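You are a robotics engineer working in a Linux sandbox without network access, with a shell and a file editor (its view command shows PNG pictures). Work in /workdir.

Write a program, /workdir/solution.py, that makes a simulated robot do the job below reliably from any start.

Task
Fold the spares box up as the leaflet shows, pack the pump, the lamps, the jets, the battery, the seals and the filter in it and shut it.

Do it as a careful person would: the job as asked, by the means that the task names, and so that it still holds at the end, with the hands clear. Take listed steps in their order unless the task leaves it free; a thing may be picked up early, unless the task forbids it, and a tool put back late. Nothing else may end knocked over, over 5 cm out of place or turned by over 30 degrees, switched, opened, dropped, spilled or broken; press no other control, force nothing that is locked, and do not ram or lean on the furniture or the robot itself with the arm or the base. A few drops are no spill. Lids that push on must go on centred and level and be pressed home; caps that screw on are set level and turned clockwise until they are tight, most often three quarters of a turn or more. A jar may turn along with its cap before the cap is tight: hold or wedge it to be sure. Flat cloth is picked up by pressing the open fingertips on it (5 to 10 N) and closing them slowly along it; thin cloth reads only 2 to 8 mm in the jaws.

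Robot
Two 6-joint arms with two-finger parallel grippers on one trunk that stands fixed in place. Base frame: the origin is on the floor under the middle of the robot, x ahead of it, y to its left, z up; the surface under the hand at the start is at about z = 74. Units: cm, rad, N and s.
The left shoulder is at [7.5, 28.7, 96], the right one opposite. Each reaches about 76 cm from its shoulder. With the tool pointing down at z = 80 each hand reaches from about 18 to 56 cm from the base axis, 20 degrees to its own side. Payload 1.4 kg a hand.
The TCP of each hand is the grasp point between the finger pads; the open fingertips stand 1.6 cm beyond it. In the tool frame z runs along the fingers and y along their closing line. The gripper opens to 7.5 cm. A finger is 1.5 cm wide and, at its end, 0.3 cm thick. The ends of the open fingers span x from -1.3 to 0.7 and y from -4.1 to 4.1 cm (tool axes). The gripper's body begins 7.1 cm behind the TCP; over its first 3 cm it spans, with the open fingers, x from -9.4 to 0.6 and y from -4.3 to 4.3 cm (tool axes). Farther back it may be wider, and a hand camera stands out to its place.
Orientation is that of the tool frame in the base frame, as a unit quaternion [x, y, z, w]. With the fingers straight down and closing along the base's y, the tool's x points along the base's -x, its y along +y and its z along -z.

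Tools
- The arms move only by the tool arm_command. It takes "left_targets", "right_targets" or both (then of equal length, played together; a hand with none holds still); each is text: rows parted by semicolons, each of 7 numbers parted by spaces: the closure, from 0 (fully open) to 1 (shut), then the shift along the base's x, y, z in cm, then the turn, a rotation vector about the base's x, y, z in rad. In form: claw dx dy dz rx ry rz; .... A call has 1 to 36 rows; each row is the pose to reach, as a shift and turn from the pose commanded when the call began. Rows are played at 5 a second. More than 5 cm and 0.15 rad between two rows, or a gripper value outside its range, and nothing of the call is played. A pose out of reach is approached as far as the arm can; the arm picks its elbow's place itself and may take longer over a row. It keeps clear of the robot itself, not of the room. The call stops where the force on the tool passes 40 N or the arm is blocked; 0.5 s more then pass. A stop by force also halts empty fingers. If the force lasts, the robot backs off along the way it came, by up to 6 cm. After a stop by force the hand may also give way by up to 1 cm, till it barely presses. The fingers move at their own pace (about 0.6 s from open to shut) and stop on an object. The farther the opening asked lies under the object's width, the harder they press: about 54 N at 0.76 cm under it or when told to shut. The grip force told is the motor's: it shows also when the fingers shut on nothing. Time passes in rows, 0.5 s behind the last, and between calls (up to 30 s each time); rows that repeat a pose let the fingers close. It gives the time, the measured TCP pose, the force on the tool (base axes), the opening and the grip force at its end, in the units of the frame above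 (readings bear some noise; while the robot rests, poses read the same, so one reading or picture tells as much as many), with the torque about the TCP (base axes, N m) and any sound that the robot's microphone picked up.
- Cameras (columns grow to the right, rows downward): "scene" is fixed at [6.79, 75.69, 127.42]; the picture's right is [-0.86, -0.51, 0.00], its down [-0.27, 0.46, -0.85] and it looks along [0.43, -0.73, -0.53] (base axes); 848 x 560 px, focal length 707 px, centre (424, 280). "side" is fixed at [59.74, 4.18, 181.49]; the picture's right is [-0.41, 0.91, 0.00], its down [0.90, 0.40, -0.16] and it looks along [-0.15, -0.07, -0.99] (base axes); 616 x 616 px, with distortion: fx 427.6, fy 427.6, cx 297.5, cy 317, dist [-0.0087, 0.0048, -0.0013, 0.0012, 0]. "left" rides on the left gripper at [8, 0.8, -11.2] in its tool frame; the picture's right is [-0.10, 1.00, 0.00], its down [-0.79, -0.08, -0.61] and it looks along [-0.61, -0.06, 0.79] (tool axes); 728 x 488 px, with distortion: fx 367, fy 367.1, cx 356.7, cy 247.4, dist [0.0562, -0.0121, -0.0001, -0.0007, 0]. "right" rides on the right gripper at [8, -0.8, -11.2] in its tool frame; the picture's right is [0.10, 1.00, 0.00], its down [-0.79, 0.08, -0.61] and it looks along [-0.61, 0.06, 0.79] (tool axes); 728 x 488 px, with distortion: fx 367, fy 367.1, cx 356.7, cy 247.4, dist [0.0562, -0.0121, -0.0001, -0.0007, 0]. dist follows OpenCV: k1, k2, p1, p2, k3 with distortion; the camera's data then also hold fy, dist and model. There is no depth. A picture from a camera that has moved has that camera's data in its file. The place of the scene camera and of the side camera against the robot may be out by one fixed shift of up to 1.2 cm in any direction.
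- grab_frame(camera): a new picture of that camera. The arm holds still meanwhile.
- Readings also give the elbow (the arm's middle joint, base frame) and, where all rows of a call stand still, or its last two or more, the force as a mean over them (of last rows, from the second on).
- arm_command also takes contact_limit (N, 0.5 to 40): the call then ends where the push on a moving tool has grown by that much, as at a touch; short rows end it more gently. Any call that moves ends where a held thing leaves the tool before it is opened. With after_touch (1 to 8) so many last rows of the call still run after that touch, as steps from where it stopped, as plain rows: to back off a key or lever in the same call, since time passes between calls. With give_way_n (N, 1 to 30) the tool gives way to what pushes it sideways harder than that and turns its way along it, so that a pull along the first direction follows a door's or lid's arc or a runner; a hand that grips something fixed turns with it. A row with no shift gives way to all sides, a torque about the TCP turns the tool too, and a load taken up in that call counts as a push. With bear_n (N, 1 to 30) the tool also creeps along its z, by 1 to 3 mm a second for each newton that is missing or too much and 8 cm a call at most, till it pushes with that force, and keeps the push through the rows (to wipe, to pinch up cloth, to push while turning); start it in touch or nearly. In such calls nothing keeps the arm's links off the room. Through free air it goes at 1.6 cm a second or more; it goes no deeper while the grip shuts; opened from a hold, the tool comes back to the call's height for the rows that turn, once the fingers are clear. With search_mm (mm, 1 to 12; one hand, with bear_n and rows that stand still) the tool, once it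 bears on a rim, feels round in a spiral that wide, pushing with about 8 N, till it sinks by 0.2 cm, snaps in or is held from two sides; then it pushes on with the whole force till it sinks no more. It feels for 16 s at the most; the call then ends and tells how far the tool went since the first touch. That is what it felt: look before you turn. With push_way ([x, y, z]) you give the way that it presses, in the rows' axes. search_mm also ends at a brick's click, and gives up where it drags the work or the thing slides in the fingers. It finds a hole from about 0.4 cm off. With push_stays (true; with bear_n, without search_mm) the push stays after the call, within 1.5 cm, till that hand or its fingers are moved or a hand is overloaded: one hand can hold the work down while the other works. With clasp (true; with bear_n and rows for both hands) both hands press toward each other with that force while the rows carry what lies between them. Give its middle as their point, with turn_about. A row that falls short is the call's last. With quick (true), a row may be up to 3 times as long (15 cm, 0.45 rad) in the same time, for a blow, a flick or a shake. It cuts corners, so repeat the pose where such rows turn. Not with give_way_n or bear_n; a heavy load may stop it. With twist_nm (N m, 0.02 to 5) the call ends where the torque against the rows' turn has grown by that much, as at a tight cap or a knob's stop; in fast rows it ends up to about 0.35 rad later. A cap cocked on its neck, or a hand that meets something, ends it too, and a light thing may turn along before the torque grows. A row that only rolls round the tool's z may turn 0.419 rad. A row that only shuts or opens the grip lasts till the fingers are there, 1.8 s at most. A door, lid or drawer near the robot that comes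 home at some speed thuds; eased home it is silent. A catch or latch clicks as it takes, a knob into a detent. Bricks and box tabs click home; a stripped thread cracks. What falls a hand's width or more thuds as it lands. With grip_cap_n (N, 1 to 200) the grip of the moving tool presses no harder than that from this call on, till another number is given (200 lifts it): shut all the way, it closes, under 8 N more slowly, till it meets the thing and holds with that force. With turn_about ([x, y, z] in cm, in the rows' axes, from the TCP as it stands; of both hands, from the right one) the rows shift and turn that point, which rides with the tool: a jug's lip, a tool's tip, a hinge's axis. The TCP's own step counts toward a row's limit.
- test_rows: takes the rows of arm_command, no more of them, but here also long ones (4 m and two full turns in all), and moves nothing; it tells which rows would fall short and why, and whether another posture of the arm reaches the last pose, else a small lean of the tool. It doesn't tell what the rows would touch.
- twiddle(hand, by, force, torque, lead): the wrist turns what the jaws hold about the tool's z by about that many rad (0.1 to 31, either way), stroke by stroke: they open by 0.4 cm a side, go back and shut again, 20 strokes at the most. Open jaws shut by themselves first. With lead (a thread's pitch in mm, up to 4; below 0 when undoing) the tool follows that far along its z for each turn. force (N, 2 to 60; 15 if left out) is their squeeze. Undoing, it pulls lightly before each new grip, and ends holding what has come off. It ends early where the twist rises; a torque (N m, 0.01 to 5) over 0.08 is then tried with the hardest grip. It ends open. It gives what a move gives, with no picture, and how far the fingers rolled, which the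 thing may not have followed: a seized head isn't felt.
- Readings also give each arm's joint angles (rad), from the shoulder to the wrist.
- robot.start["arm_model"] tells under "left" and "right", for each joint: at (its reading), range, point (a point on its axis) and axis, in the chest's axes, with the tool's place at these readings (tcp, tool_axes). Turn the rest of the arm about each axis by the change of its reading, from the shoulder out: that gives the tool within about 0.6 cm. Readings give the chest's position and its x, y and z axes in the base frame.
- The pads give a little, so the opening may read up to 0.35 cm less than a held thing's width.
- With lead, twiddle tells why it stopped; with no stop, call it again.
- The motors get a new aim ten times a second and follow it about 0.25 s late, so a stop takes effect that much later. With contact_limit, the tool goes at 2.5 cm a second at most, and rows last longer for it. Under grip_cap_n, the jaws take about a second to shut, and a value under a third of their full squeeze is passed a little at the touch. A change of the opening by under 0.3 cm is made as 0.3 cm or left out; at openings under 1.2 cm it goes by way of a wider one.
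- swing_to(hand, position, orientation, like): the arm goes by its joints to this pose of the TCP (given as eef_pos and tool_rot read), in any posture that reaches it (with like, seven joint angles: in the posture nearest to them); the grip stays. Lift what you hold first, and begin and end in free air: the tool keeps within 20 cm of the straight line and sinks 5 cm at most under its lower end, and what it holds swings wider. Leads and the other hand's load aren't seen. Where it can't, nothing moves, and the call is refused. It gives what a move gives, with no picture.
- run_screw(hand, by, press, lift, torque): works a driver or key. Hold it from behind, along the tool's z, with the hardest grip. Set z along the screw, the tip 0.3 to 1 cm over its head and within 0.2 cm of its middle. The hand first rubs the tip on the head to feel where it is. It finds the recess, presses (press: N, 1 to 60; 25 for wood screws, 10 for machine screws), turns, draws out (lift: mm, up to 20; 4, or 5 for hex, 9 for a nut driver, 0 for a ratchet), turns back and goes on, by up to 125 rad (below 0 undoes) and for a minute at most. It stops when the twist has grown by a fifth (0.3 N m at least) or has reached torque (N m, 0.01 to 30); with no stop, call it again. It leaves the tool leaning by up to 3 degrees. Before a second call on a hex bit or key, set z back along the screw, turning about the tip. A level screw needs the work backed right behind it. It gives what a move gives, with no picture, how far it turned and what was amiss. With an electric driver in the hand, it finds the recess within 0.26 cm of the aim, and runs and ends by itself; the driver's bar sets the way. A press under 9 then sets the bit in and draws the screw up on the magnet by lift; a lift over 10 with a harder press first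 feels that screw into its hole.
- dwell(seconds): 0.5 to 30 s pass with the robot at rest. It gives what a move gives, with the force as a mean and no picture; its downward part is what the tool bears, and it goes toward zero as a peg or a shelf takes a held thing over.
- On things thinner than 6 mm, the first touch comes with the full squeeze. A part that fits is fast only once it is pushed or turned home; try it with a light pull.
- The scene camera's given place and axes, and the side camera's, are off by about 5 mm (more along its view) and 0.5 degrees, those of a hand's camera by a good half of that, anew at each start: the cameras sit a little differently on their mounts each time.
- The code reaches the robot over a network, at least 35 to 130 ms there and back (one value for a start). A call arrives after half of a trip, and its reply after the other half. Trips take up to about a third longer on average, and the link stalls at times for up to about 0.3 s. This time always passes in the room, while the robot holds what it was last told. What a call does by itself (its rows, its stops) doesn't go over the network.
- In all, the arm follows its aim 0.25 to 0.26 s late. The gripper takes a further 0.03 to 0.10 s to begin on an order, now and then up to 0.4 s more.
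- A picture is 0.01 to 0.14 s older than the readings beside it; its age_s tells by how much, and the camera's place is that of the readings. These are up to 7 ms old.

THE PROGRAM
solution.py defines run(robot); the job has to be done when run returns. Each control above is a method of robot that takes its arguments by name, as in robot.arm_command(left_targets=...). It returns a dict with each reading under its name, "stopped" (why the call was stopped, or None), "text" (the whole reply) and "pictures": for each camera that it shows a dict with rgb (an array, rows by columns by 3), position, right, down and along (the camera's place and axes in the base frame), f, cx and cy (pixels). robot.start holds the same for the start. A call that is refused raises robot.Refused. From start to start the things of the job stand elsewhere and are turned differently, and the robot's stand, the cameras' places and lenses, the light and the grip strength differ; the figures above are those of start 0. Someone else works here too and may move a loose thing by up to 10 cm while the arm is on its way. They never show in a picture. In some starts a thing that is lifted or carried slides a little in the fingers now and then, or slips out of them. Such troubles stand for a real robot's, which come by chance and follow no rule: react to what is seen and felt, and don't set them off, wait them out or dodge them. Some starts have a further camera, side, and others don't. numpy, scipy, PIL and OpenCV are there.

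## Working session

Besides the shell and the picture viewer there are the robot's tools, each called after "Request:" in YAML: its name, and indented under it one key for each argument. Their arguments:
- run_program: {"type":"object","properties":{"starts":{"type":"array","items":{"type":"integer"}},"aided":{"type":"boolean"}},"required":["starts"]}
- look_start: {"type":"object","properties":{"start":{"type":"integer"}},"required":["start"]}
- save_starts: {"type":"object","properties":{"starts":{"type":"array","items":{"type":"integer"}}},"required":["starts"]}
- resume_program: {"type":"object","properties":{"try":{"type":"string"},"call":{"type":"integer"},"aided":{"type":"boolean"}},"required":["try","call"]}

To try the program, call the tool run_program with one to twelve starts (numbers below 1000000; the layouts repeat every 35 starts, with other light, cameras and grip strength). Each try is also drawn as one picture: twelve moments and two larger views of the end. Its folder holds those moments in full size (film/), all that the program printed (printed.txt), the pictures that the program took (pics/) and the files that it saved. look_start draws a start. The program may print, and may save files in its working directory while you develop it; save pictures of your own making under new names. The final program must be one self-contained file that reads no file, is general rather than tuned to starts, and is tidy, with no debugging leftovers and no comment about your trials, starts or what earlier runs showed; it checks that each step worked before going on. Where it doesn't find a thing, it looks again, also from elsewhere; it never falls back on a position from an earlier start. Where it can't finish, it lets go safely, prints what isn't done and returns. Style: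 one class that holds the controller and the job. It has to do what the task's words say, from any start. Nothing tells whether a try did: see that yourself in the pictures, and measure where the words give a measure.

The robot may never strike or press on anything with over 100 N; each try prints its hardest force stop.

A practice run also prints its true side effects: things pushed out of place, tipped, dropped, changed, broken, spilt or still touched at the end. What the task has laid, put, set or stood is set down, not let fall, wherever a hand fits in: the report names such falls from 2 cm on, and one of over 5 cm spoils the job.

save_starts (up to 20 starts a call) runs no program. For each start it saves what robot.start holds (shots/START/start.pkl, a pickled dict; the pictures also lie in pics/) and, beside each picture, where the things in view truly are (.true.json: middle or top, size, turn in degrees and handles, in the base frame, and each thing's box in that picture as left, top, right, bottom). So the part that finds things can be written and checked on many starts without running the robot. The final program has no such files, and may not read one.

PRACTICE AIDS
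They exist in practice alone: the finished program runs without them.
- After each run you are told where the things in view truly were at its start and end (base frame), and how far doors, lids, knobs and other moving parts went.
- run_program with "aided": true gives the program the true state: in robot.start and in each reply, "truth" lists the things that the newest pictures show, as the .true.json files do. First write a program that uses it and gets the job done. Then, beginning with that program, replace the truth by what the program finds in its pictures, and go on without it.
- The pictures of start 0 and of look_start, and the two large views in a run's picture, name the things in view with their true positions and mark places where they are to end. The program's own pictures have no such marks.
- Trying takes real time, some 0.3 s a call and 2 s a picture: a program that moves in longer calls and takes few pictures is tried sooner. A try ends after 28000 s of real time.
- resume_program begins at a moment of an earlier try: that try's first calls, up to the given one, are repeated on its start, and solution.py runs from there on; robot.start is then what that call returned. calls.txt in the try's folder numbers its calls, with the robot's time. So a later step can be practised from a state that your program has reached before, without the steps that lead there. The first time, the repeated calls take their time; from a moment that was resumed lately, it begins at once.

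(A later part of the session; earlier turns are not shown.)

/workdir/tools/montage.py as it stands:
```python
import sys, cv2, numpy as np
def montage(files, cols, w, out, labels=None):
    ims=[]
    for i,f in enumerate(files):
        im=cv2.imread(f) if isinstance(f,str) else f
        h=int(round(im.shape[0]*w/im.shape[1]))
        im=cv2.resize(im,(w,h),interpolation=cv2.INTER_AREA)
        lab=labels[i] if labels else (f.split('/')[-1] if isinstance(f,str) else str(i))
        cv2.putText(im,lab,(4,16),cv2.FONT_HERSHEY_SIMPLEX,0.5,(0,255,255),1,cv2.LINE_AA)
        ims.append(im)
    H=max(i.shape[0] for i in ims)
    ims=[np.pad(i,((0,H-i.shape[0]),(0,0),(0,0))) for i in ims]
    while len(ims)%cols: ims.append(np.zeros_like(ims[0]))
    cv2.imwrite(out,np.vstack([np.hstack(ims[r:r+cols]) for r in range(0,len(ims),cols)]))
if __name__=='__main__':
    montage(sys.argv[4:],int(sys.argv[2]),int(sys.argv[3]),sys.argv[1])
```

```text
truly, at the start (base frame, cm): spares box middle [47.5, 2.6, 74.1], turned 11.0 degrees; pump middle [37.8, 45.7, 75.0], turned -67.0 degrees; spares box inside top [47.4, 2.8, 74.3], turned 11.0 degrees; lamps middle [57.7, 53.1, 74.8], turned 78.0 degrees; jets middle [54.8, 44.3, 74.9], turned 157.0 degrees; battery middle [45.5, -23.0, 75.0], turned 32.0 degrees; seals middle [53.3, -30.2, 74.8], turned 82.0 degrees; filter middle [44.7, -37.0, 75.0], turned 39.0 degrees; spares box left lid wing middle [31.9, 21.4, 74.1], turned to 0.0 degrees (shut 90.0, open 0.0); spares box left back ear middle [32.9, 10.7, 74.1], turned to 0.0 degrees (shut 90.0, open 0.0); spares box lid middle [43.5, 23.3, 74.1], turned to 0.0 degrees (shut 90.0, open 0.0); spares box back wall middle [45.4, 13.2, 74.1], turned to -0.0 degrees (shut 90.0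, open 0.0); spares box left side middle [34.9, 0.2, 74.1], turned to 0.0 degrees (shut 90.0, open 0.0); spares box lid flap middle [41.6, 33.0, 74.1], turned to 0.0 degrees (shut 90.0, open 0.0); spares box right lid wing middle [54.9, 25.9, 74.1], turned to 0.0 degrees (shut 90.0, open 0.0); spares box left front ear middle [36.9, -10.4, 74.1], turned to -0.0 degrees (shut 90.0, open 0.0)
truly, at the end (base frame, cm): spares box middle [39.1, -1.4, 74.1], turned -3.0 degrees; spares box inside top [39.1, -1.3, 74.3], turned -3.0 degrees; lamps middle [40.7, 2.2, 75.1], turned 86.0 degrees; jets middle [45.4, 2.1, 75.2], turned 87.0 degrees; battery middle [33.7, -3.6, 75.3], turned 87.0 degrees; seals middle [39.4, -4.8, 75.1], turned 86.0 degrees; filter middle [44.6, -5.3, 75.3], turned 87.0 degrees; spares box wall top middle [38.6, -9.3, 79.5], turned to 86.3 degrees (shut 90.0, open 0.0); spares box left front ear middle [31.4, -8.8, 76.8], turned to 89.6 degrees (shut 90.0, open 0.0); spares box left back ear middle [32.3, 6.8, 76.8], turned to 89.5 degrees (shut 90.0, open 0.0); spares box front wall middle [38.6, -9.6, 76.8], turned to 89.5 degrees (shut 90.0, open 0.0); spares box inner wall middle [38.6, -8.9, 76.9], turned to 92.9 degrees (shut 90.0, open 0.0); spares box lid flap middle [38.6, -8.4, 76.6], turned to 85.1 degrees (shut 90.0, open 0.0); spares box back wall middle [39.6, 6.8, 76.8], turned to 87.7 degrees (shut 90.0, open 0.0); spares box right front ear middle [45.8, -9.7, 76.8], turned to 89.6 degrees (shut 90.0, open 0.0); spares box right back ear middle [46.7, 5.9, 76.8], turned to 89.5 degrees (shut 90.0, open 0.0)
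truly, parts that move: spares box left lid wing turns from 90 (shut) to 0 (open) degrees: 0 at the start, 0 to 149.3 on the way, 88.1 at the end; spares box left back ear turns from 90 (shut) to 0 (open) degrees: 0 at the start, -19.2 to 152.4 on the way, 89.5 at the end; spares box lid turns from 90 (shut) to 0 (open) degrees: 0 at the start, -0.4 to 94.7 on the way, 94.7 at the end; spares box back wall turns from 90 (shut) to 0 (open) degrees: -0 at the start, -3 to 90.5 on the way, 87.7 at the end; spares box left side turns from 90 (shut) to 0 (open) degrees: 0 at the start, 0 to 144.4 on the way, 89.7 at the end; spares box lid flap turns from 90 (shut) to 0 (open) degrees: 0 at the start, 0 to 119.6 on the way, 85.1 at the end; spares box right lid wing turns from 90 (shut) to 0 (open) degrees: 0 at the start, 0 to 152.2 on the way, 89 at the end; spares box left front ear turns from 90 (shut) to 0 (open) degrees: -0 at the start, -18.9 to 152.4 on the way, 89.6 at the end
The box is folded, packed and shut.

start 126: the program ran to its end; ended at 1059 s after 649 calls; force stops 1, the hardest at 40 N; side effects: none; picture: runs/130_start126/film.png
truly, at the start (base frame, cm): spares box middle [50.1, 5.8, 74.1], turned 32.0 degrees; pump middle [56.8, 52.5, 75.0], turned 44.0 degrees; spares box inside top [50.0, 5.9, 74.3], turned 32.0 degrees; lamps middle [46.1, 55.1, 74.8], turned -157.0 degrees; jets middle [64.9, 43.3, 74.9], turned -146.0 degrees; battery middle [74.1, -18.4, 75.0], turned -34.0 degrees; seals middle [50.3, -24.4, 74.8], turned -28.0 degrees; filter middle [71.6, 4.3, 75.0], turned -101.0 degrees; spares box left side middle [39.3, -1.1, 74.1], turned to 0.0 degrees (shut 90.0, open 0.0); spares box left back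 ear middle [33.6, 8.0, 74.1], turned to 0.0 degrees (shut 90.0, open 0.0); spares box left front ear middle [45.1, -10.2, 74.1], turned to -0.0 degrees (shut 90.0, open 0.0); spares box left lid wing middle [28.7, 17.6, 74.1], turned to 0.0 degrees (shut 90.0, open 0.0); spares box back wall middle [44.3, 14.9, 74.1], turned to -0.0 degrees (shut 90.0, open 0.0); spares box lid flap middle [33.5, 31.9, 74.1], turned to 0.0 degrees (shut 90.0, open 0.0); spares box front wall middle [55.9, -3.4, 74.1], turned to -0.0 degrees (shut 90.0, open 0.0); spares box lid middle [38.8, 23.6, 74.1], turned to -0.0 degrees (shut 90.0, open 0.0)
truly, at the end (base frame, cm): spares box middle [45.9, 34.4, 74.1], turned 78.0 degrees; pump middle [40.9, 28.7, 75.3], turned -100.0 degrees; spares box inside top [45.7, 34.4, 74.3], turned 78.0 degrees; lamps middle [46.1, 55.1, 74.8], turned -157.0 degrees; jets middle [64.9, 43.3, 74.9], turned -146.0 degrees; battery middle [74.1, -18.4, 75.0], turned -34.0 degrees; seals middle [46.9, -32.7, 74.8], turned -3.0 degrees; filter middle [43.1, 48.9, 75.0], turned -66.0 degrees; spares box left lid wing middle [26.3, 28.4, 83.4], turned to 87.9 degrees (shut 90.0, open 0.0); spares box lid flap middle [21.3, 39.4, 87.9], turned to 59.2 degrees (shut 90.0, open 0.0); spares box lid middle [27.4, 38.2, 81.5], turned to -1.7 degrees (shut 90.0, open 0.0); spares box right lid wing middle [30.2, 47.6, 83.4], turned to 88.3 degrees (shut 90.0, open 0.0); spares box left back ear middle [36.6, 28.9, 76.8], turned to 86.5 degrees (shut 90.0, open 0.0); spares box back wall middle [35.8, 36.5, 75.7], turned to 35.5 degrees (shut 90.0, open 0.0); spares box left side middle [43.8, 24.4, 76.8], turned to 89.3 degrees (shut 90.0, open 0.0); spares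 box right back ear middle [39.5, 43.1, 76.9], turned to 85.9 degrees (shut 90.0, open 0.0)
truly, parts that move: spares box left side turns from 90 (shut) to 0 (open) degrees: 0 at the start, 0 to 141.9 on the way, 89.3 at the end; spares box left back ear turns from 90 (shut) to 0 (open) degrees: 0 at the start, -12.4 to 151.8 on the way, 86.5 at the end; spares box left front ear turns from 90 (shut) to 0 (open) degrees: -0 at the start, -12.2 to 151.6 on the way, 89.6 at the end; spares box left lid wing turns from 90 (shut) to 0 (open) degrees: 0 at the start, 0 to 150 on the way, 87.9 at the end; spares box back wall turns from 90 (shut) to 0 (open) degrees: -0 at the start, -3 to 90.5 on the way, 35.5 at the end; spares box lid flap turns from 90 (shut) to 0 (open) degrees: 0 at the start, -0.1 to 102.3 on the way, 59.2 at the end; spares box front wall turns from 90 (shut) to 0 (open) degrees: -0 at the start, -0 to 90.5 on the way, 89.5 at the end; spares box lid turns from 90 (shut) to 0 (open) degrees: -0 at the start, -1.7 to 12.6 on the way, -1.7 at the end
Once more, since the box can't be made out.
Stopped: the box can't be made out. Not done: packing the pump; packing the lamps; packing the jets; packing the battery; packing the seals; packing the filter; seeing that all is packed; shutting the lid.

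start 129: the program ran to its end; ended at 1190 s after 704 calls; force stops 1, the hardest at 40 N; side effects: none; picture: runs/130_start129/film.png
truly, at the start (base frame, cm): spares box middle [35.7, 10.1, 74.1], turned 2.0 degrees; pump middle [61.3, 39.1, 75.0], turned 53.0 degrees; spares box inside top [35.7, 10.2, 74.3], turned 2.0 degrees; lamps middle [48.2, 44.6, 74.8], turned -114.0 degrees; jets middle [29.4, 52.4, 74.9], turned 135.0 degrees; battery middle [32.9, -22.3, 75.0], turned 42.0 degrees; seals middle [64.1, -27.1, 74.8], turned -7.0 degrees; filter middle [41.0, -27.0, 75.0], turned 166.0 degrees; spares box left front ear middle [23.4, -1.2, 74.1], turned to -0.0 degrees (shut 90.0, open 0.0); spares box front wall middle [36.2, -0.8, 74.1], turned to -0.0 degrees (shut 90.0, open 0.0); spares box wall top middle [36.3, -3.7, 74.1], turned to -0.0 degrees (shut 90.0, open 0.0); spares box inner wall middle [36.4, -6.7, 74.1], turned to -0.0 degrees (shut 90.0, open 0.0); spares box left side middle [22.9, 9.5, 74.1], turned to 0.0 degrees (shut 90.0, open 0.0); spares box lid flap middle [34.5, 41.0, 74.1], turned to 0.0 degrees (shut 90.0, open 0.0); spares box right front ear middle [49.0, -0.2, 74.1], turned to -0.0 degrees (shut 90.0, open 0.0); spares box left back ear middle [22.5, 20.3, 74.1], turned to 0.0 degrees (shut 90.0, open 0.0)
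truly, at the end (base frame, cm): spares box middle [39.3, -0.3, 74.1], turned -4.0 degrees; pump middle [34.9, 4.3, 75.3], turned -4.0 degrees; spares box inside top [39.3, -0.1, 74.3], turned -4.0 degrees; battery middle [33.7, -2.5, 75.3], turned 86.0 degrees; seals middle [39.8, -3.1, 75.1], turned 85.0 degrees; filter middle [45.0, -3.6, 75.3], turned -95.0 degrees; spares box wall top middle [38.8, -8.1, 79.5], turned to 85.7 degrees (shut 90.0, open 0.0); spares box left front ear middle [31.5, -7.6, 76.8], turned to 89.6 degrees (shut 90.0, open 0.0); spares box front wall middle [38.7, -8.5, 76.8], turned to 89.5 degrees (shut 90.0, open 0.0); spares box inner wall middle [38.8, -7.8, 76.9], turned to 93.5 degrees (shut 90.0, open 0.0); spares box left back ear middle [32.7, 8.1, 76.8], turned to 89.5 degrees (shut 90.0, open 0.0); spares box lid flap middle [38.8, -7.3, 76.6], turned to 85.1 degrees (shut 90.0, open 0.0); spares box back wall middle [39.9, 7.9, 76.8], turned to 87.7 degrees (shut 90.0, open 0.0); spares box right front ear middle [46.0, -8.7, 76.8], turned to 89.6 degrees (shut 90.0, open 0.0); spares box right back ear middle [47.1, 7.0, 76.8], turned to 89.5 degrees (shut 90.0, open 0.0); spares box lid middle [39.4, 0.4, 79.1], turned to 94.7 degrees (shut 90.0, open 0.0)
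truly, parts that move: spares box left front ear turns from 90 (shut) to 0 (open) degrees: -0 at the start, -17.4 to 151.3 on the way, 89.6 at the end; spares box front wall turns from 90 (shut) to 0 (open) degrees: -0 at the start, -0 to 90.5 on the way, 89.5 at the end; spares box wall top turns from 90 (shut) to 0 (open) degrees: -0 at the start, -0 to 97.3 on the way, 85.7 at the end; spares box inner wall turns from 90 (shut) to 0 (open) degrees: -0 at the start, -0.1 to 109.2 on the way, 93.5 at the end; spares box left side turns from 90 (shut) to 0 (open) degrees: 0 at the start, 0 to 143.9 on the way, 89.7 at the end; spares box lid flap turns from 90 (shut) to 0 (open) degrees: 0 at the start, 0 to 124.9 on the way, 85.1 at the end; spares box right front ear turns from 90 (shut) to 0 (open) degrees: -0 at the start, -31.8 to 151.5 on the way, 89.6 at the end; spares box left back ear turns from 90 (shut) to 0 (open) degrees: 0 at the start, -17.7 to 151.9 on the way, 89.5 at the end
The box is folded, packed and shut.

start 132: the program ran to its end; ended at 1167 s after 686 calls; force stops 2, the hardest at 40 N; side effects: none; picture: runs/130_start132/film.png
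truly, at the start (base frame, cm): spares box middle [40.5, -14.6, 74.1], turned -13.0 degrees; pump middle [29.5, 28.7, 75.0], turned -178.0 degrees; spares box inside top [40.5, -14.4, 74.3], turned -13.0 degrees; lamps middle [35.3, 21.1, 74.8], turned 67.0 degrees; jets middle [56.4, 26.3, 74.9], turned -164.0 degrees; battery middle [61.2, -35.6, 75.0], turned 168.0 degrees; seals middle [47.1, -55.2, 74.8], turned -27.0 degrees; filter middle [50.4, -47.2, 75.0], turned -107.0 degrees; spares box wall top middle [37.5, -28.1, 74.1], turned to -0.0 degrees (shut 90.0, open 0.0); spares box inner wall middle [36.8, -30.9, 74.1], turned to -0.0 degrees (shut 90.0, open 0.0); spares box front wall middle [38.1, -25.1, 74.1], turned to -0.0 degrees (shut 90.0, open 0.0); spares box left front ear middle [25.7, -22.3, 74.1], turned to -0.0 degrees (shut 90.0, open 0.0); spares box left side middle [28.0, -11.8, 74.1], turned to 0.0 degrees (shut 90.0, open 0.0); spares box right front ear middle [50.6, -27.9, 74.1], turned to -0.0 degrees (shut 90.0, open 0.0); spares box right side middle [53.0, -17.4, 74.1], turned to 0.0 degrees (shut 90.0, open 0.0); spares box back wall middle [42.9, -4.0, 74.1], turned to -0.0 degrees (shut 90.0, open 0.0)
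truly, at the end (base frame, cm): spares box middle [38.7, -1.1, 74.1], turned -4.0 degrees; pump middle [34.3, 3.7, 75.3], turned 176.0 degrees; spares box inside top [38.7, -1.0, 74.3], turned -4.0 degrees; lamps middle [40.4, 2.9, 75.1], turned -94.0 degrees; jets middle [45.2, 2.5, 75.2], turned 86.0 degrees; battery middle [33.2, -3.0, 75.3], turned -95.0 degrees; seals middle [39.0, -4.4, 75.1], turned 86.0 degrees; filter middle [44.1, -4.6, 75.3], turned -94.0 degrees; spares box wall top middle [38.1, -9.0, 79.5], turned to 85.4 degrees (shut 90.0, open 0.0); spares box left front ear middle [30.9, -8.4, 76.8], turned to 89.6 degrees (shut 90.0, open 0.0); spares box left back ear middle [32.0, 7.2, 76.8], turned to 89.5 degrees (shut 90.0, open 0.0); spares box front wall middle [38.1, -9.3, 76.8], turned to 89.5 degrees (shut 90.0, open 0.0); spares box inner wall middle [38.2, -8.6, 76.9], turned to 93.8 degrees (shut 90.0, open 0.0); spares box lid flap middle [38.2, -8.1, 76.6], turned to 85.1 degrees (shut 90.0, open 0.0); spares box back wall middle [39.3, 7.1, 76.8], turned to 87.7 degrees (shut 90.0, open 0.0); spares box right front ear middle [45.3, -9.5, 76.8], turned to 89.6 degrees (shut 90.0, open 0.0)
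truly, parts that move: spares box wall top turns from 90 (shut) to 0 (open) degrees: -0 at the start, -0.2 to 97.1 on the way, 85.4 at the end; spares box inner wall turns from 90 (shut) to 0 (open) degrees: -0 at the start, -0.5 to 108.9 on the way, 93.8 at the end; spares box front wall turns from 90 (shut) to 0 (open) degrees: -0 at the start, -0 to 90.4 on the way, 89.5 at the end; spares box left front ear turns from 90 (shut) to 0 (open) degrees: -0 at the start, -18.9 to 151.7 on the way, 89.6 at the end; spares box left side turns from 90 (shut) to 0 (open) degrees: 0 at the start, 0 to 144.5 on the way, 89.7 at the end; spares box right front ear turns from 90 (shut) to 0 (open) degrees: -0 at the start, -28.2 to 152.2 on the way, 89.6 at the end; spares box right side turns from 90 (shut) to 0 (open) degrees: 0 at the start, 0 to 148.3 on the way, 90.1 at the end; spares box back wall turns from 90 (shut) to 0 (open) degrees: -0 at the start, -1.4 to 90.5 on the way, 87.7 at the end
The box is folded, packed and shut.

start 136: the program ran to its end; ended at 1235 s after 759 calls; force stops 2, the hardest at 40 N; side effects: none; picture: runs/130_start136/film.png
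truly, at the start (base frame, cm): spares box middle [39.7, 6.5, 74.1], turned 141.0 degrees; pump middle [52.3, 29.0, 75.0], turned -146.0 degrees; spares box inside top [39.6, 6.4, 74.3], turned 141.0 degrees; lamps middle [41.6, 43.7, 74.8], turned 157.0 degrees; jets middle [54.7, 41.8, 74.9], turned -54.0 degrees; battery middle [55.6, -22.6, 75.0], turned -107.0 degrees; seals middle [46.8, -28.7, 74.8], turned 80.0 degrees; filter middle [52.6, -32.7, 75.0], turned 90.0 degrees; spares box left lid wing middle [35.4, -17.5, 74.1], turned to 0.0 degrees (shut 90.0, open 0.0); spares box lid flap middle [20.3, -17.6, 74.1], turned to 0.0 degrees (shut 90.0, open 0.0); spares box right front ear middle [36.5, 22.9, 74.1], turned to -0.0 degrees (shut 90.0, open 0.0); spares box lid middle [26.5, -9.9, 74.1], turned to -0.0 degrees (shut 90.0, open 0.0); spares box left back ear middle [43.0, -9.9, 74.1], turned to 0.0 degrees (shut 90.0, open 0.0)
truly, at the end (base frame, cm): spares box middle [40.0, 1.5, 74.1], turned -175.0 degrees; pump middle [34.5, 4.5, 75.3], turned -174.0 degrees; spares box inside top [40.0, 1.3, 74.3], turned -175.0 degrees; jets middle [45.8, 5.1, 75.2], turned -84.0 degrees; battery middle [35.4, -1.9, 75.3], turned 95.0 degrees; seals middle [41.2, -2.8, 75.1], turned -86.0 degrees; filter middle [46.4, -2.8, 75.3], turned -86.0 degrees; spares box wall top middle [39.3, 9.3, 79.5], turned to 85.2 degrees (shut 90.0, open 0.0); spares box right front ear middle [32.1, 8.7, 76.8], turned to 89.6 degrees (shut 90.0, open 0.0); spares box right back ear middle [33.5, -7.0, 76.8], turned to 89.5 degrees (shut 90.0, open 0.0); spares box front wall middle [39.3, 9.6, 76.8], turned to 89.5 degrees (shut 90.0, open 0.0); spares box inner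 wall middle [39.4, 8.9, 76.9], turned to 94.0 degrees (shut 90.0, open 0.0); spares box lid flap middle [39.4, 8.5, 76.6], turned to 85.1 degrees (shut 90.0, open 0.0); spares box back wall middle [40.7, -6.8, 76.8], turned to 87.7 degrees (shut 90.0, open 0.0); spares box left front ear middle [46.5, 9.9, 76.8], turned to 89.6 degrees (shut 90.0, open 0.0); spares box left back ear middle [47.9, -5.7, 76.8], turned to 89.5 degrees (shut 90.0, open 0.0)
truly, parts that move: spares box left lid wing turns from 90 (shut) to 0 (open) degrees: 0 at the start, 0 to 151 on the way, 88.3 at the end; spares box lid flap turns from 90 (shut) to 0 (open) degrees: 0 at the start, 0 to 122.2 on the way, 85.1 at the end; spares box right front ear turns from 90 (shut) to 0 (open) degrees: -0 at the start, -16.6 to 152.2 on the way, 89.6 at the end; spares box lid turns from 90 (shut) to 0 (open) degrees: -0 at the start, -0.3 to 94.7 on the way, 94.7 at the end; spares box left back ear turns from 90 (shut) to 0 (open) degrees: 0 at the start, -28.1 to 152.6 on the way, 89.5 at the end; spares box right side turns from 90 (shut) to 0 (open) degrees: 0 at the start, 0 to 143.6 on the way, 89.7 at the end; spares box front wall turns from 90 (shut) to 0 (open) degrees: -0 at the start, -0 to 90.5 on the way, 89.5 at the end; spares box wall top turns from 90 (shut) to 0 (open) degrees: -0 at the start, -0.3 to 97.7 on the way, 85.2 at the end
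The box is folded, packed and shut.

start 139: the program ran to its end; ended at 1173 s after 692 calls; force stops 1, the hardest at 40 N; side effects: none; picture: runs/130_start139/film.png
truly, at the start (base frame, cm): spares box middle [50.7, -5.3, 74.1], turned -14.0 degrees; pump middle [47.6, 39.8, 75.0], turned -130.0 degrees; spares box inside top [50.7, -5.1, 74.3], turned -14.0 degrees; lamps middle [69.2, 28.6, 74.8], turned -28.0 degrees; jets middle [56.1, 33.4, 74.9], turned -54.0 degrees; battery middle [51.4, -35.1, 75.0], turned -166.0 degrees; seals middle [42.2, -33.8, 74.8], turned 157.0 degrees; filter middle [62.0, -31.9, 75.0], turned -47.0 degrees; spares box left front ear middle [35.6, -12.5, 74.1], turned to -0.0 degrees (shut 90.0, open 0.0); spares box wall top middle [47.3, -18.7, 74.1], turned to -0.0 degrees (shut 90.0, open 0.0); spares box front wall middle [48.0, -15.8, 74.1], turned to -0.0 degrees (shut 90.0, open 0.0); spares box inner wall middle [46.6, -21.5, 74.1], turned to -0.0 degrees (shut 90.0, open 0.0); spares box left side middle [38.3, -2.1, 74.1], turned to 0.0 degrees (shut 90.0, open 0.0); spares box right front ear middle [60.5, -18.8, 74.1], turned to -0.0 degrees (shut 90.0, open 0.0); spares box left back ear middle [40.9, 8.3, 74.1], turned to 0.0 degrees (shut 90.0, open 0.0); spares box back wall middle [53.4, 5.2, 74.1], turned to -0.0 degrees (shut 90.0, open 0.0)
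truly, at the end (base frame, cm): spares box middle [40.6, -0.7, 74.1], turned -4.0 degrees; pump middle [35.7, 4.0, 75.3], turned 176.0 degrees; spares box inside top [40.7, -0.5, 74.3], turned -4.0 degrees; lamps middle [42.2, 2.8, 75.1], turned -94.0 degrees; jets middle [47.0, 3.0, 75.2], turned -94.0 degrees; battery middle [35.4, -2.9, 75.3], turned -94.0 degrees; seals middle [40.7, -4.7, 75.1], turned -95.0 degrees; filter middle [46.4, -4.2, 75.3], turned 86.0 degrees; spares box wall top middle [40.1, -8.6, 79.5], turned to 85.8 degrees (shut 90.0, open 0.0); spares box left back ear middle [34.0, 7.6, 76.8], turned to 89.5 degrees (shut 90.0, open 0.0); spares box left front ear middle [32.9, -8.0, 76.8], turned to 89.6 degrees (shut 90.0, open 0.0); spares box front wall middle [40.1, -8.9, 76.8], turned to 89.5 degrees (shut 90.0, open 0.0); spares box inner wall middle [40.1, -8.2, 76.9], turned to 93.4 degrees (shut 90.0, open 0.0); spares box back wall middle [41.2, 7.5, 76.8], turned to 87.7 degrees (shut 90.0, open 0.0); spares box lid flap middle [40.2, -7.7, 76.6], turned to 85.1 degrees (shut 90.0, open 0.0); spares box right front ear middle [47.3, -9.0, 76.8], turned to 89.6 degrees (shut 90.0, open 0.0)
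truly, parts that move: spares box left front ear turns from 90 (shut) to 0 (open) degrees: -0 at the start, -18.6 to 152.2 on the way, 89.6 at the end; spares box wall top turns from 90 (shut) to 0 (open) degrees: -0 at the start, -0 to 97.4 on the way, 85.8 at the end; spares box front wall turns from 90 (shut) to 0 (open) degrees: -0 at the start, -0 to 90.5 on the way, 89.5 at the end; spares box inner wall turns from 90 (shut) to 0 (open) degrees: -0 at the start, -0.4 to 103.7 on the way, 93.4 at the end; spares box left side turns from 90 (shut) to 0 (open) degrees: 0 at the start, 0 to 144.4 on the way, 89.8 at the end; spares box right front ear turns from 90 (shut) to 0 (open) degrees: -0 at the start, -27.8 to 151.6 on the way, 89.6 at the end; spares box left back ear turns from 90 (shut) to 0 (open) degrees: 0 at the start, -18.9 to 151.7 on the way, 89.5 at the end; spares box back wall turns from 90 (shut) to 0 (open) degrees: -0 at the start, -1.7 to 90.5 on the way, 87.7 at the end
The box is folded, packed and shut.
```

```bash
cd /workdir && cp solution.py old/solution_130.py && ls runs/130_start126 runs/130_start126/film; ls runs/130_start126/pics | grep png | tail -42 | tr '\n' ' '; tail -52 runs/130_start126/calls.txt | cut -c1-220
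```

```text
runs/130_start126:
calls.txt
film
film.png
pics
printed.txt
solution.py

runs/130_start126/film:
00_0s.png
01_181s.png
02_345s.png
03_521s.png
04_671s.png
05_791s.png
06_848s.png
07_933s.png
08_992s.png
09_1026s.png
10_1043s.png
11_1059s.png
592_scene.png 594_left.png 595_scene.png 605_right.png 606_scene.png 609_left.png 611_left.png 619_left.png 620_scene.png 622_left.png 623_scene.png 624_side.png 627_left.png 628_scene.png 629_side.png 632_left.png 633_scene.png 634_side.png 640_left.png 643_right.png 645_right.png 646_scene.png 648_right.png 649_scene.png 650_side.png 653_right.png 654_scene.png 655_side.png 658_right.png 659_scene.png 660_side.png 664_right.png 665_scene.png 667_right.png 668_scene.png 669_side.png 672_right.png 673_scene.png 674_side.png 677_right.png 678_scene.png 679_side.png 598 999.8 s arm_command
599 1001.4 s dwell
600 1001.4 s grab_frame
601 1001.5 s grab_frame
602 1001.6 s grab_frame
603 1008.3 s arm_command
604 1009.8 s arm_command
605 1011.0 s arm_command
606 1013.1 s arm_command
607 1014.3 s arm_command
608 1014.4 s grab_frame
609 1018.8 s arm_command
610 1021.2 s arm_command
611 1021.2 s grab_frame
612 1023.5 s arm_command
613 1023.6 s grab_frame
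614 1023.7 s grab_frame
615 1026.1 s dwell
616 1026.2 s grab_frame
617 1026.3 s grab_frame
618 1026.4 s grab_frame
619 1028.8 s arm_command
620 1030.4 s dwell
621 1030.5 s grab_frame
622 1030.5 s grab_frame
623 1030.6 s grab_frame
624 1034.1 s arm_command
625 1035.6 s dwell
626 1035.7 s grab_frame
627 1035.7 s grab_frame
628 1035.8 s grab_frame
629 1038.7 s dwell
630 1040.9 s arm_command
631 1043.2 s arm_command
632 1043.3 s grab_frame
633 1043.4 s grab_frame
634 1045.8 s dwell
635 1045.8 s grab_frame
636 1045.9 s grab_frame
637 1046.0 s grab_frame
638 1048.5 s arm_command
639 1050.1 s dwell
640 1050.1 s grab_frame
641 1050.3 s grab_frame
642 1050.4 s grab_frame
643 1052.4 s arm_command
644 1054.0 s dwell
645 1054.0 s grab_frame
646 1054.1 s grab_frame
647 1054.2 s grab_frame
648 1057.0 s dwell
649 1059.2 s arm_command
```

View /workdir/runs/130_start126/film.png

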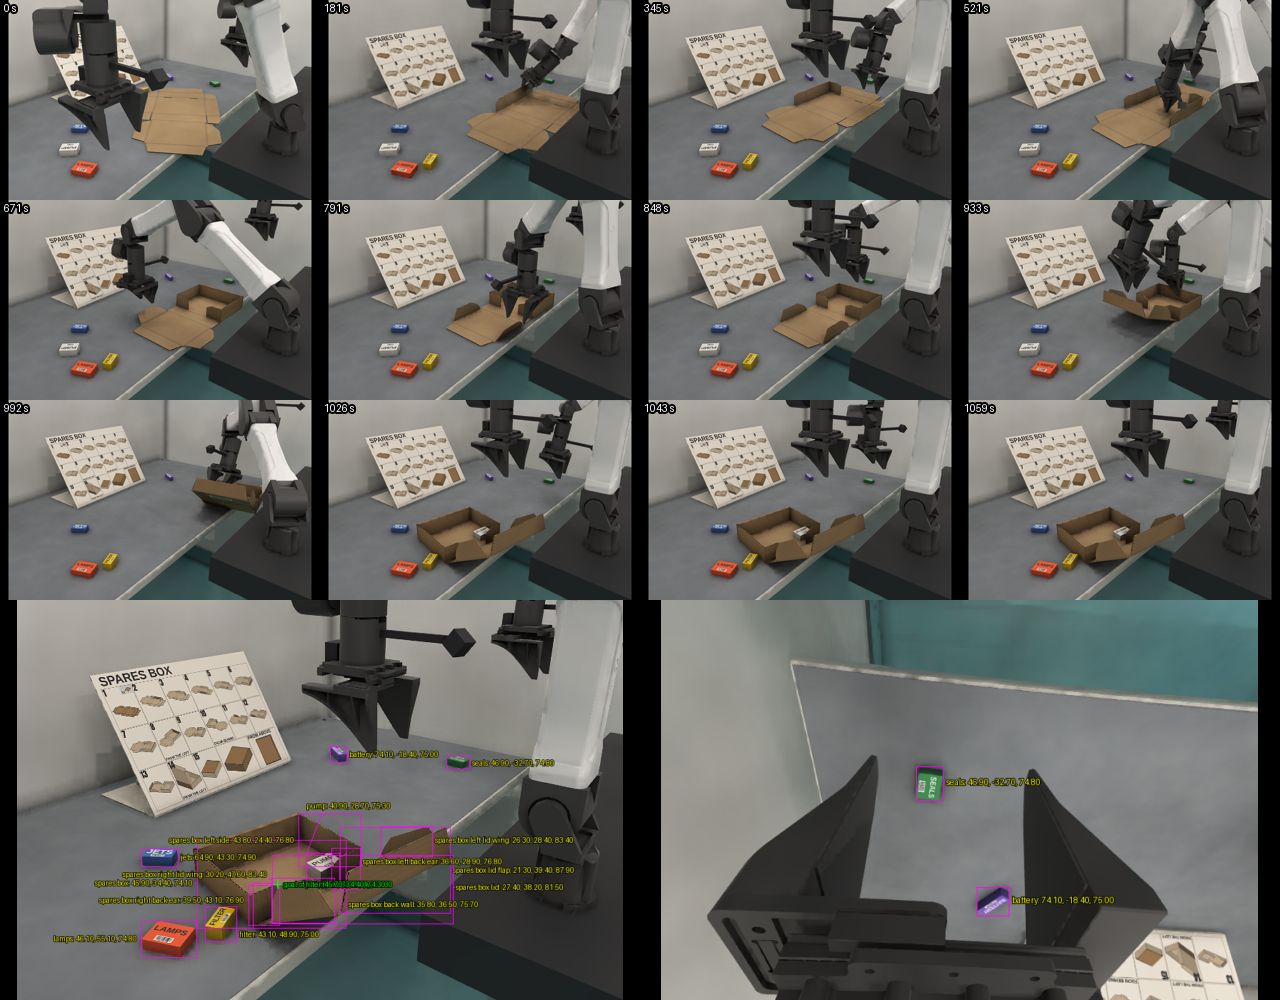

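```bash
cd /workdir && sed -n 555,600p runs/130_start126/calls.txt | tr '\n' ';'; ls runs/130_start126/pics | grep png | tail -60 | head -22 | tr '\n' ' '; python3 - <<'E'
import sys,glob,cv2;sys.path.insert(0,'/workdir/tools')
from montage import montage
F=sorted(glob.glob('/workdir/runs/130_start126/pics/*.png'),key=lambda f:int(f.split('/')[-1].split('_')[0]))
F=[f for f in F if 586<=int(f.split('/')[-1].split('_')[0])<=624]
montage([cv2.imread(f) for f in F],4,480,'/workdir/tmp/m.png',[f.split('/')[-1] for f in F])
E
```

```text
555 925.2 s arm_command;556 928.8 s dwell;557 931.5 s arm_command;558 933.3 s arm_command;559 933.4 s grab_frame;560 933.4 s grab_frame;561 937.2 s arm_command;562 937.2 s grab_frame;563 937.3 s grab_frame;564 940.0 s arm_command;565 941.4 s arm_command;566 944.0 s arm_command;567 944.7 s arm_command;568 950.3 s dwell;569 953.5 s arm_command;570 955.9 s arm_command;571 958.2 s arm_command;572 960.6 s arm_command;573 960.7 s grab_frame;574 960.8 s grab_frame;575 964.5 s arm_command;576 970.1 s arm_command;577 970.2 s grab_frame;578 971.6 s arm_command;579 971.6 s grab_frame;580 973.4 s arm_command;581 974.1 s arm_command;582 975.1 s arm_command;583 977.3 s arm_command;584 985.2 s arm_command;585 987.7 s arm_command;586 989.3 s dwell;587 989.4 s grab_frame;588 989.5 s grab_frame;589 992.1 s dwell;590 992.1 s grab_frame;591 992.2 s grab_frame;592 992.3 s grab_frame;593 994.9 s arm_command;594 996.4 s dwell;595 996.5 s grab_frame;596 996.6 s grab_frame;597 996.7 s grab_frame;598 999.8 s arm_command;599 1001.4 s dwell;600 1001.4 s grab_frame;523_scene.png 530_left.png 531_scene.png 534_right.png 535_scene.png 540_right.png 541_scene.png 544_left.png 545_scene.png 556_left.png 557_scene.png 566_left.png 567_scene.png 570_right.png 571_scene.png 576_left.png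 577_scene.png 591_left.png 592_scene.png 594_left.png 595_scene.png 605_right.png 
```

View /workdir/tmp/m.png

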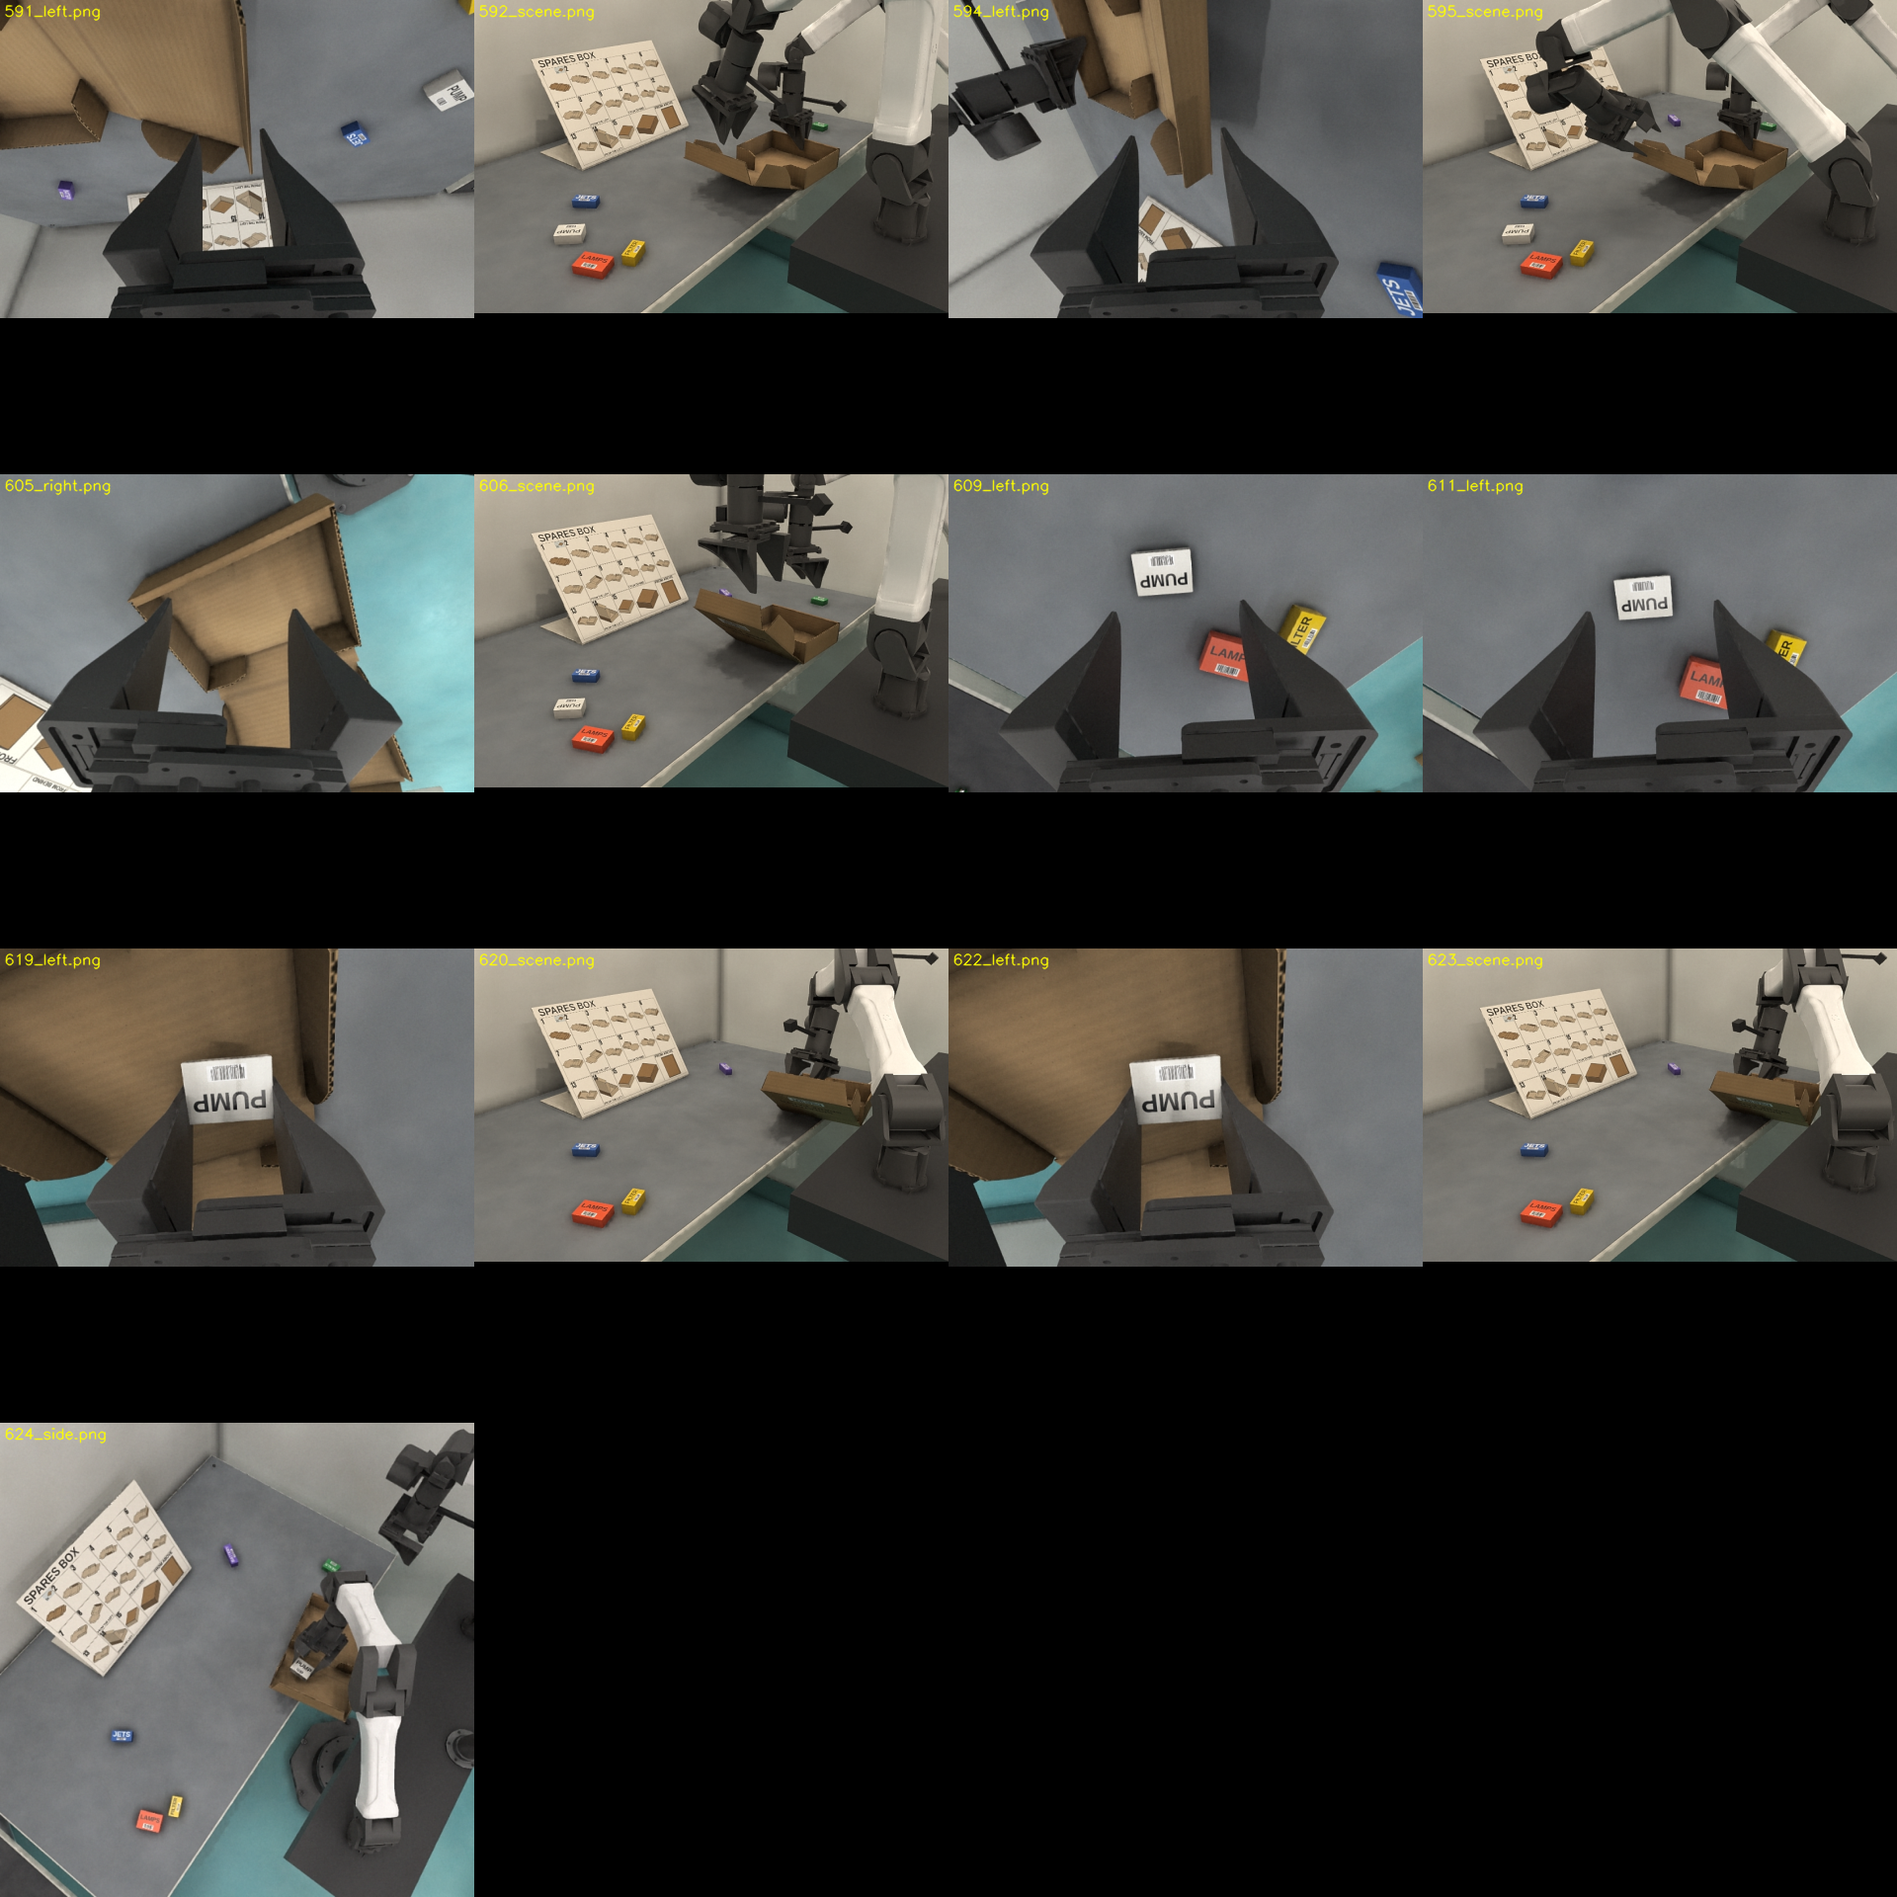

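```bash
cd /workdir && python3 - <<'E'
import sys,glob,cv2;sys.path.insert(0,'/workdir/tools')
from montage import montage
P='/workdir/runs/130_start126/pics/'
F=[P+n+'.png' for n in ('606_scene','620_scene','627_left','628_scene','632_left','633_scene','640_left','643_right','646_scene')]
montage([cv2.imread(f) for f in F],3,600,'/workdir/tmp/m.png',[f.split('/')[-1] for f in F])
E
cat tools/montage.py; cat runs/130_start126/pics/619_left.json | head -c 900
```

```text
import sys, cv2, numpy as np
def montage(files, cols, w, out, labels=None):
    ims=[]
    for i,f in enumerate(files):
        im=cv2.imread(f) if isinstance(f,str) else f
        h=int(round(im.shape[0]*w/im.shape[1]))
        im=cv2.resize(im,(w,h),interpolation=cv2.INTER_AREA)
        lab=labels[i] if labels else (f.split('/')[-1] if isinstance(f,str) else str(i))
        cv2.putText(im,lab,(4,16),cv2.FONT_HERSHEY_SIMPLEX,0.5,(0,255,255),1,cv2.LINE_AA)
        ims.append(im)
    H=max(i.shape[0] for i in ims)
    ims=[np.pad(i,((0,H-i.shape[0]),(0,0),(0,0))) for i in ims]
    while len(ims)%cols: ims.append(np.zeros_like(ims[0]))
    cv2.imwrite(out,np.vstack([np.hstack(ims[r:r+cols]) for r in range(0,len(ims),cols)]))
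if __name__=='__main__':
    montage(sys.argv[4:],int(sys.argv[2]),int(sys.argv[3]),sys.argv[1])
{"position": [37.72, 6.87, 98.32], "right": [0.9847, -0.1588, -0.0713], "down": [-0.1343, -0.9538, 0.2689], "along": [-0.1106, -0.2552, -0.9605], "f": 367.0, "cx": 356.7, "cy": 247.4, "fy": 367.1, "dist": [0.0562, -0.0121, -0.0001, -0.0007, 0], "model": "radial", "age_s": 0.036}
```

View /workdir/tmp/m.png

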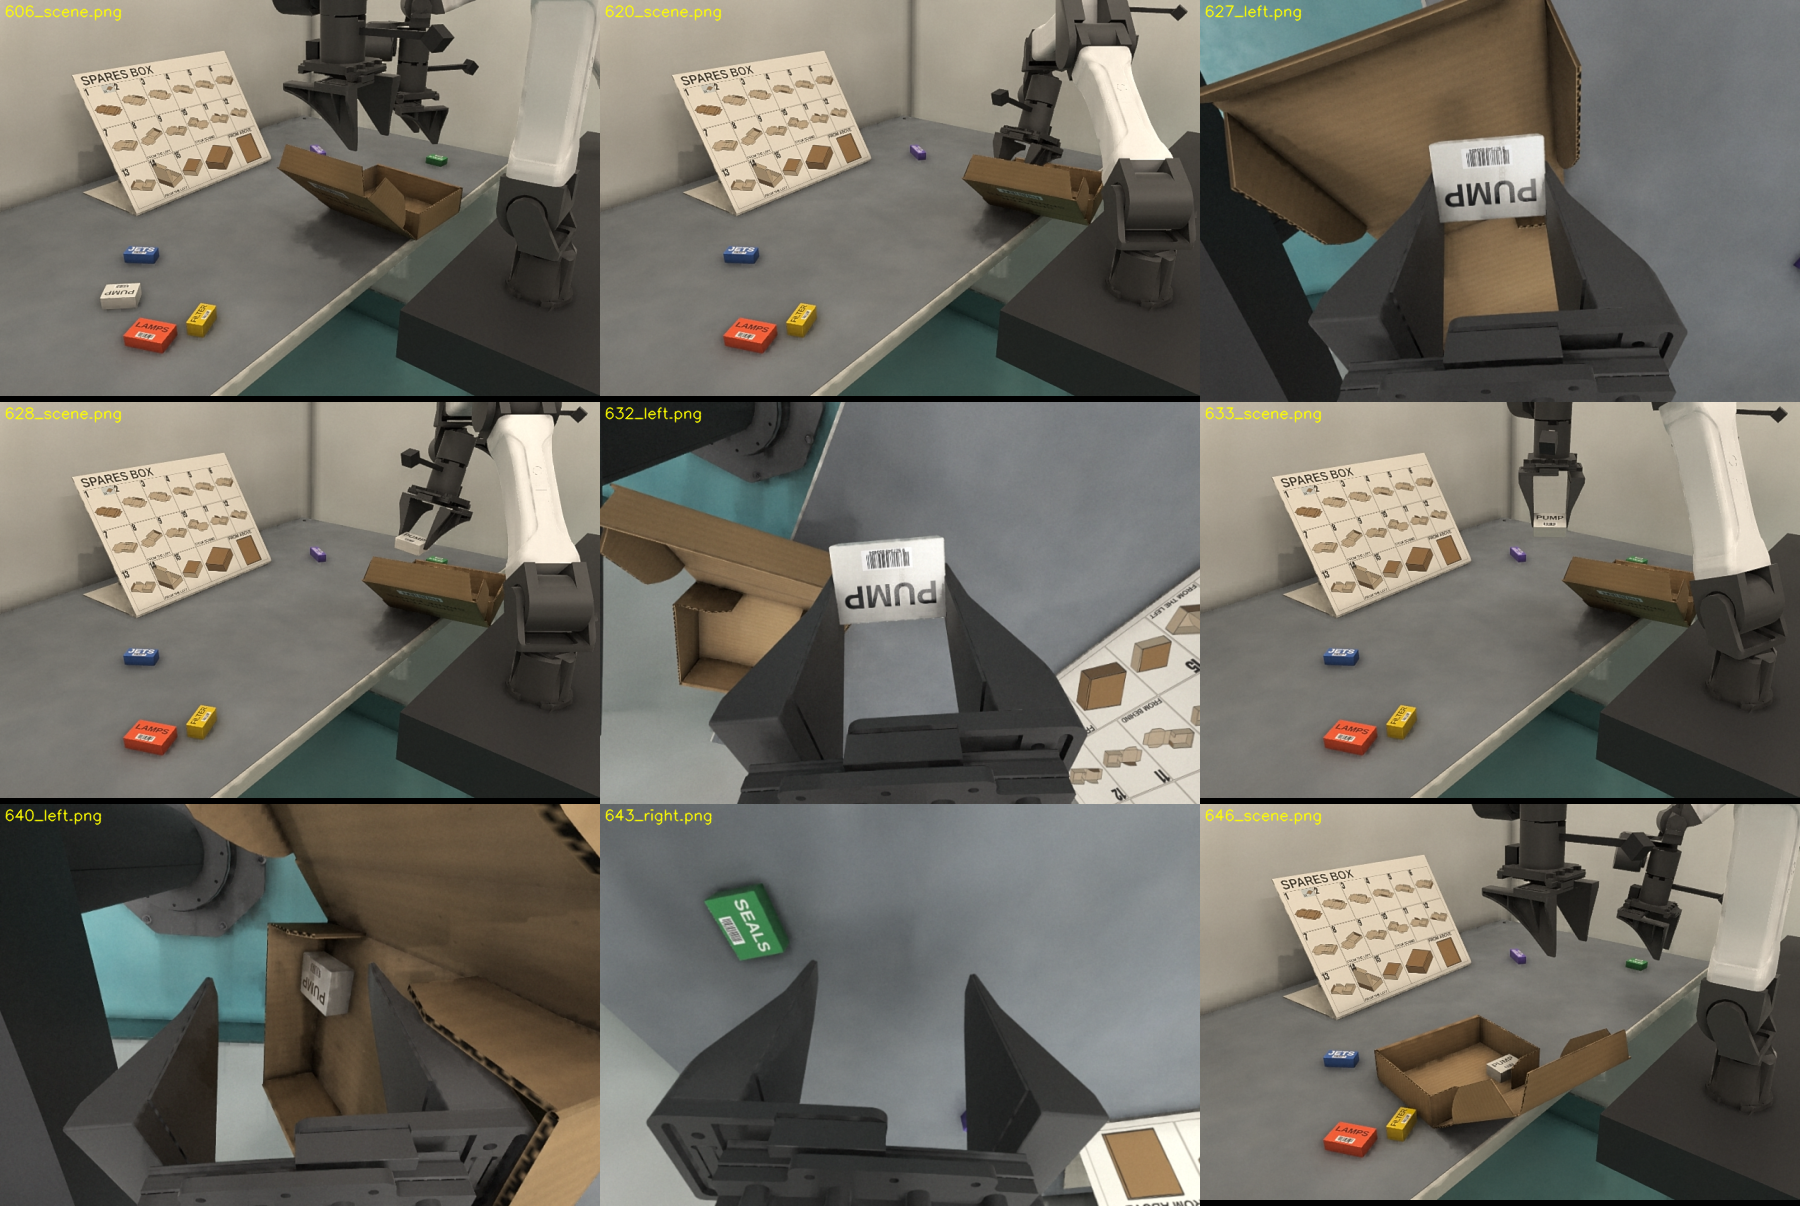

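Request:
save_starts:
  starts: [126]

```text
shots/126: start.pkl, pics/000_scene.true.json, pics/000_right.true.json, pics/000_left.true.json, pics/000_side.true.json
```

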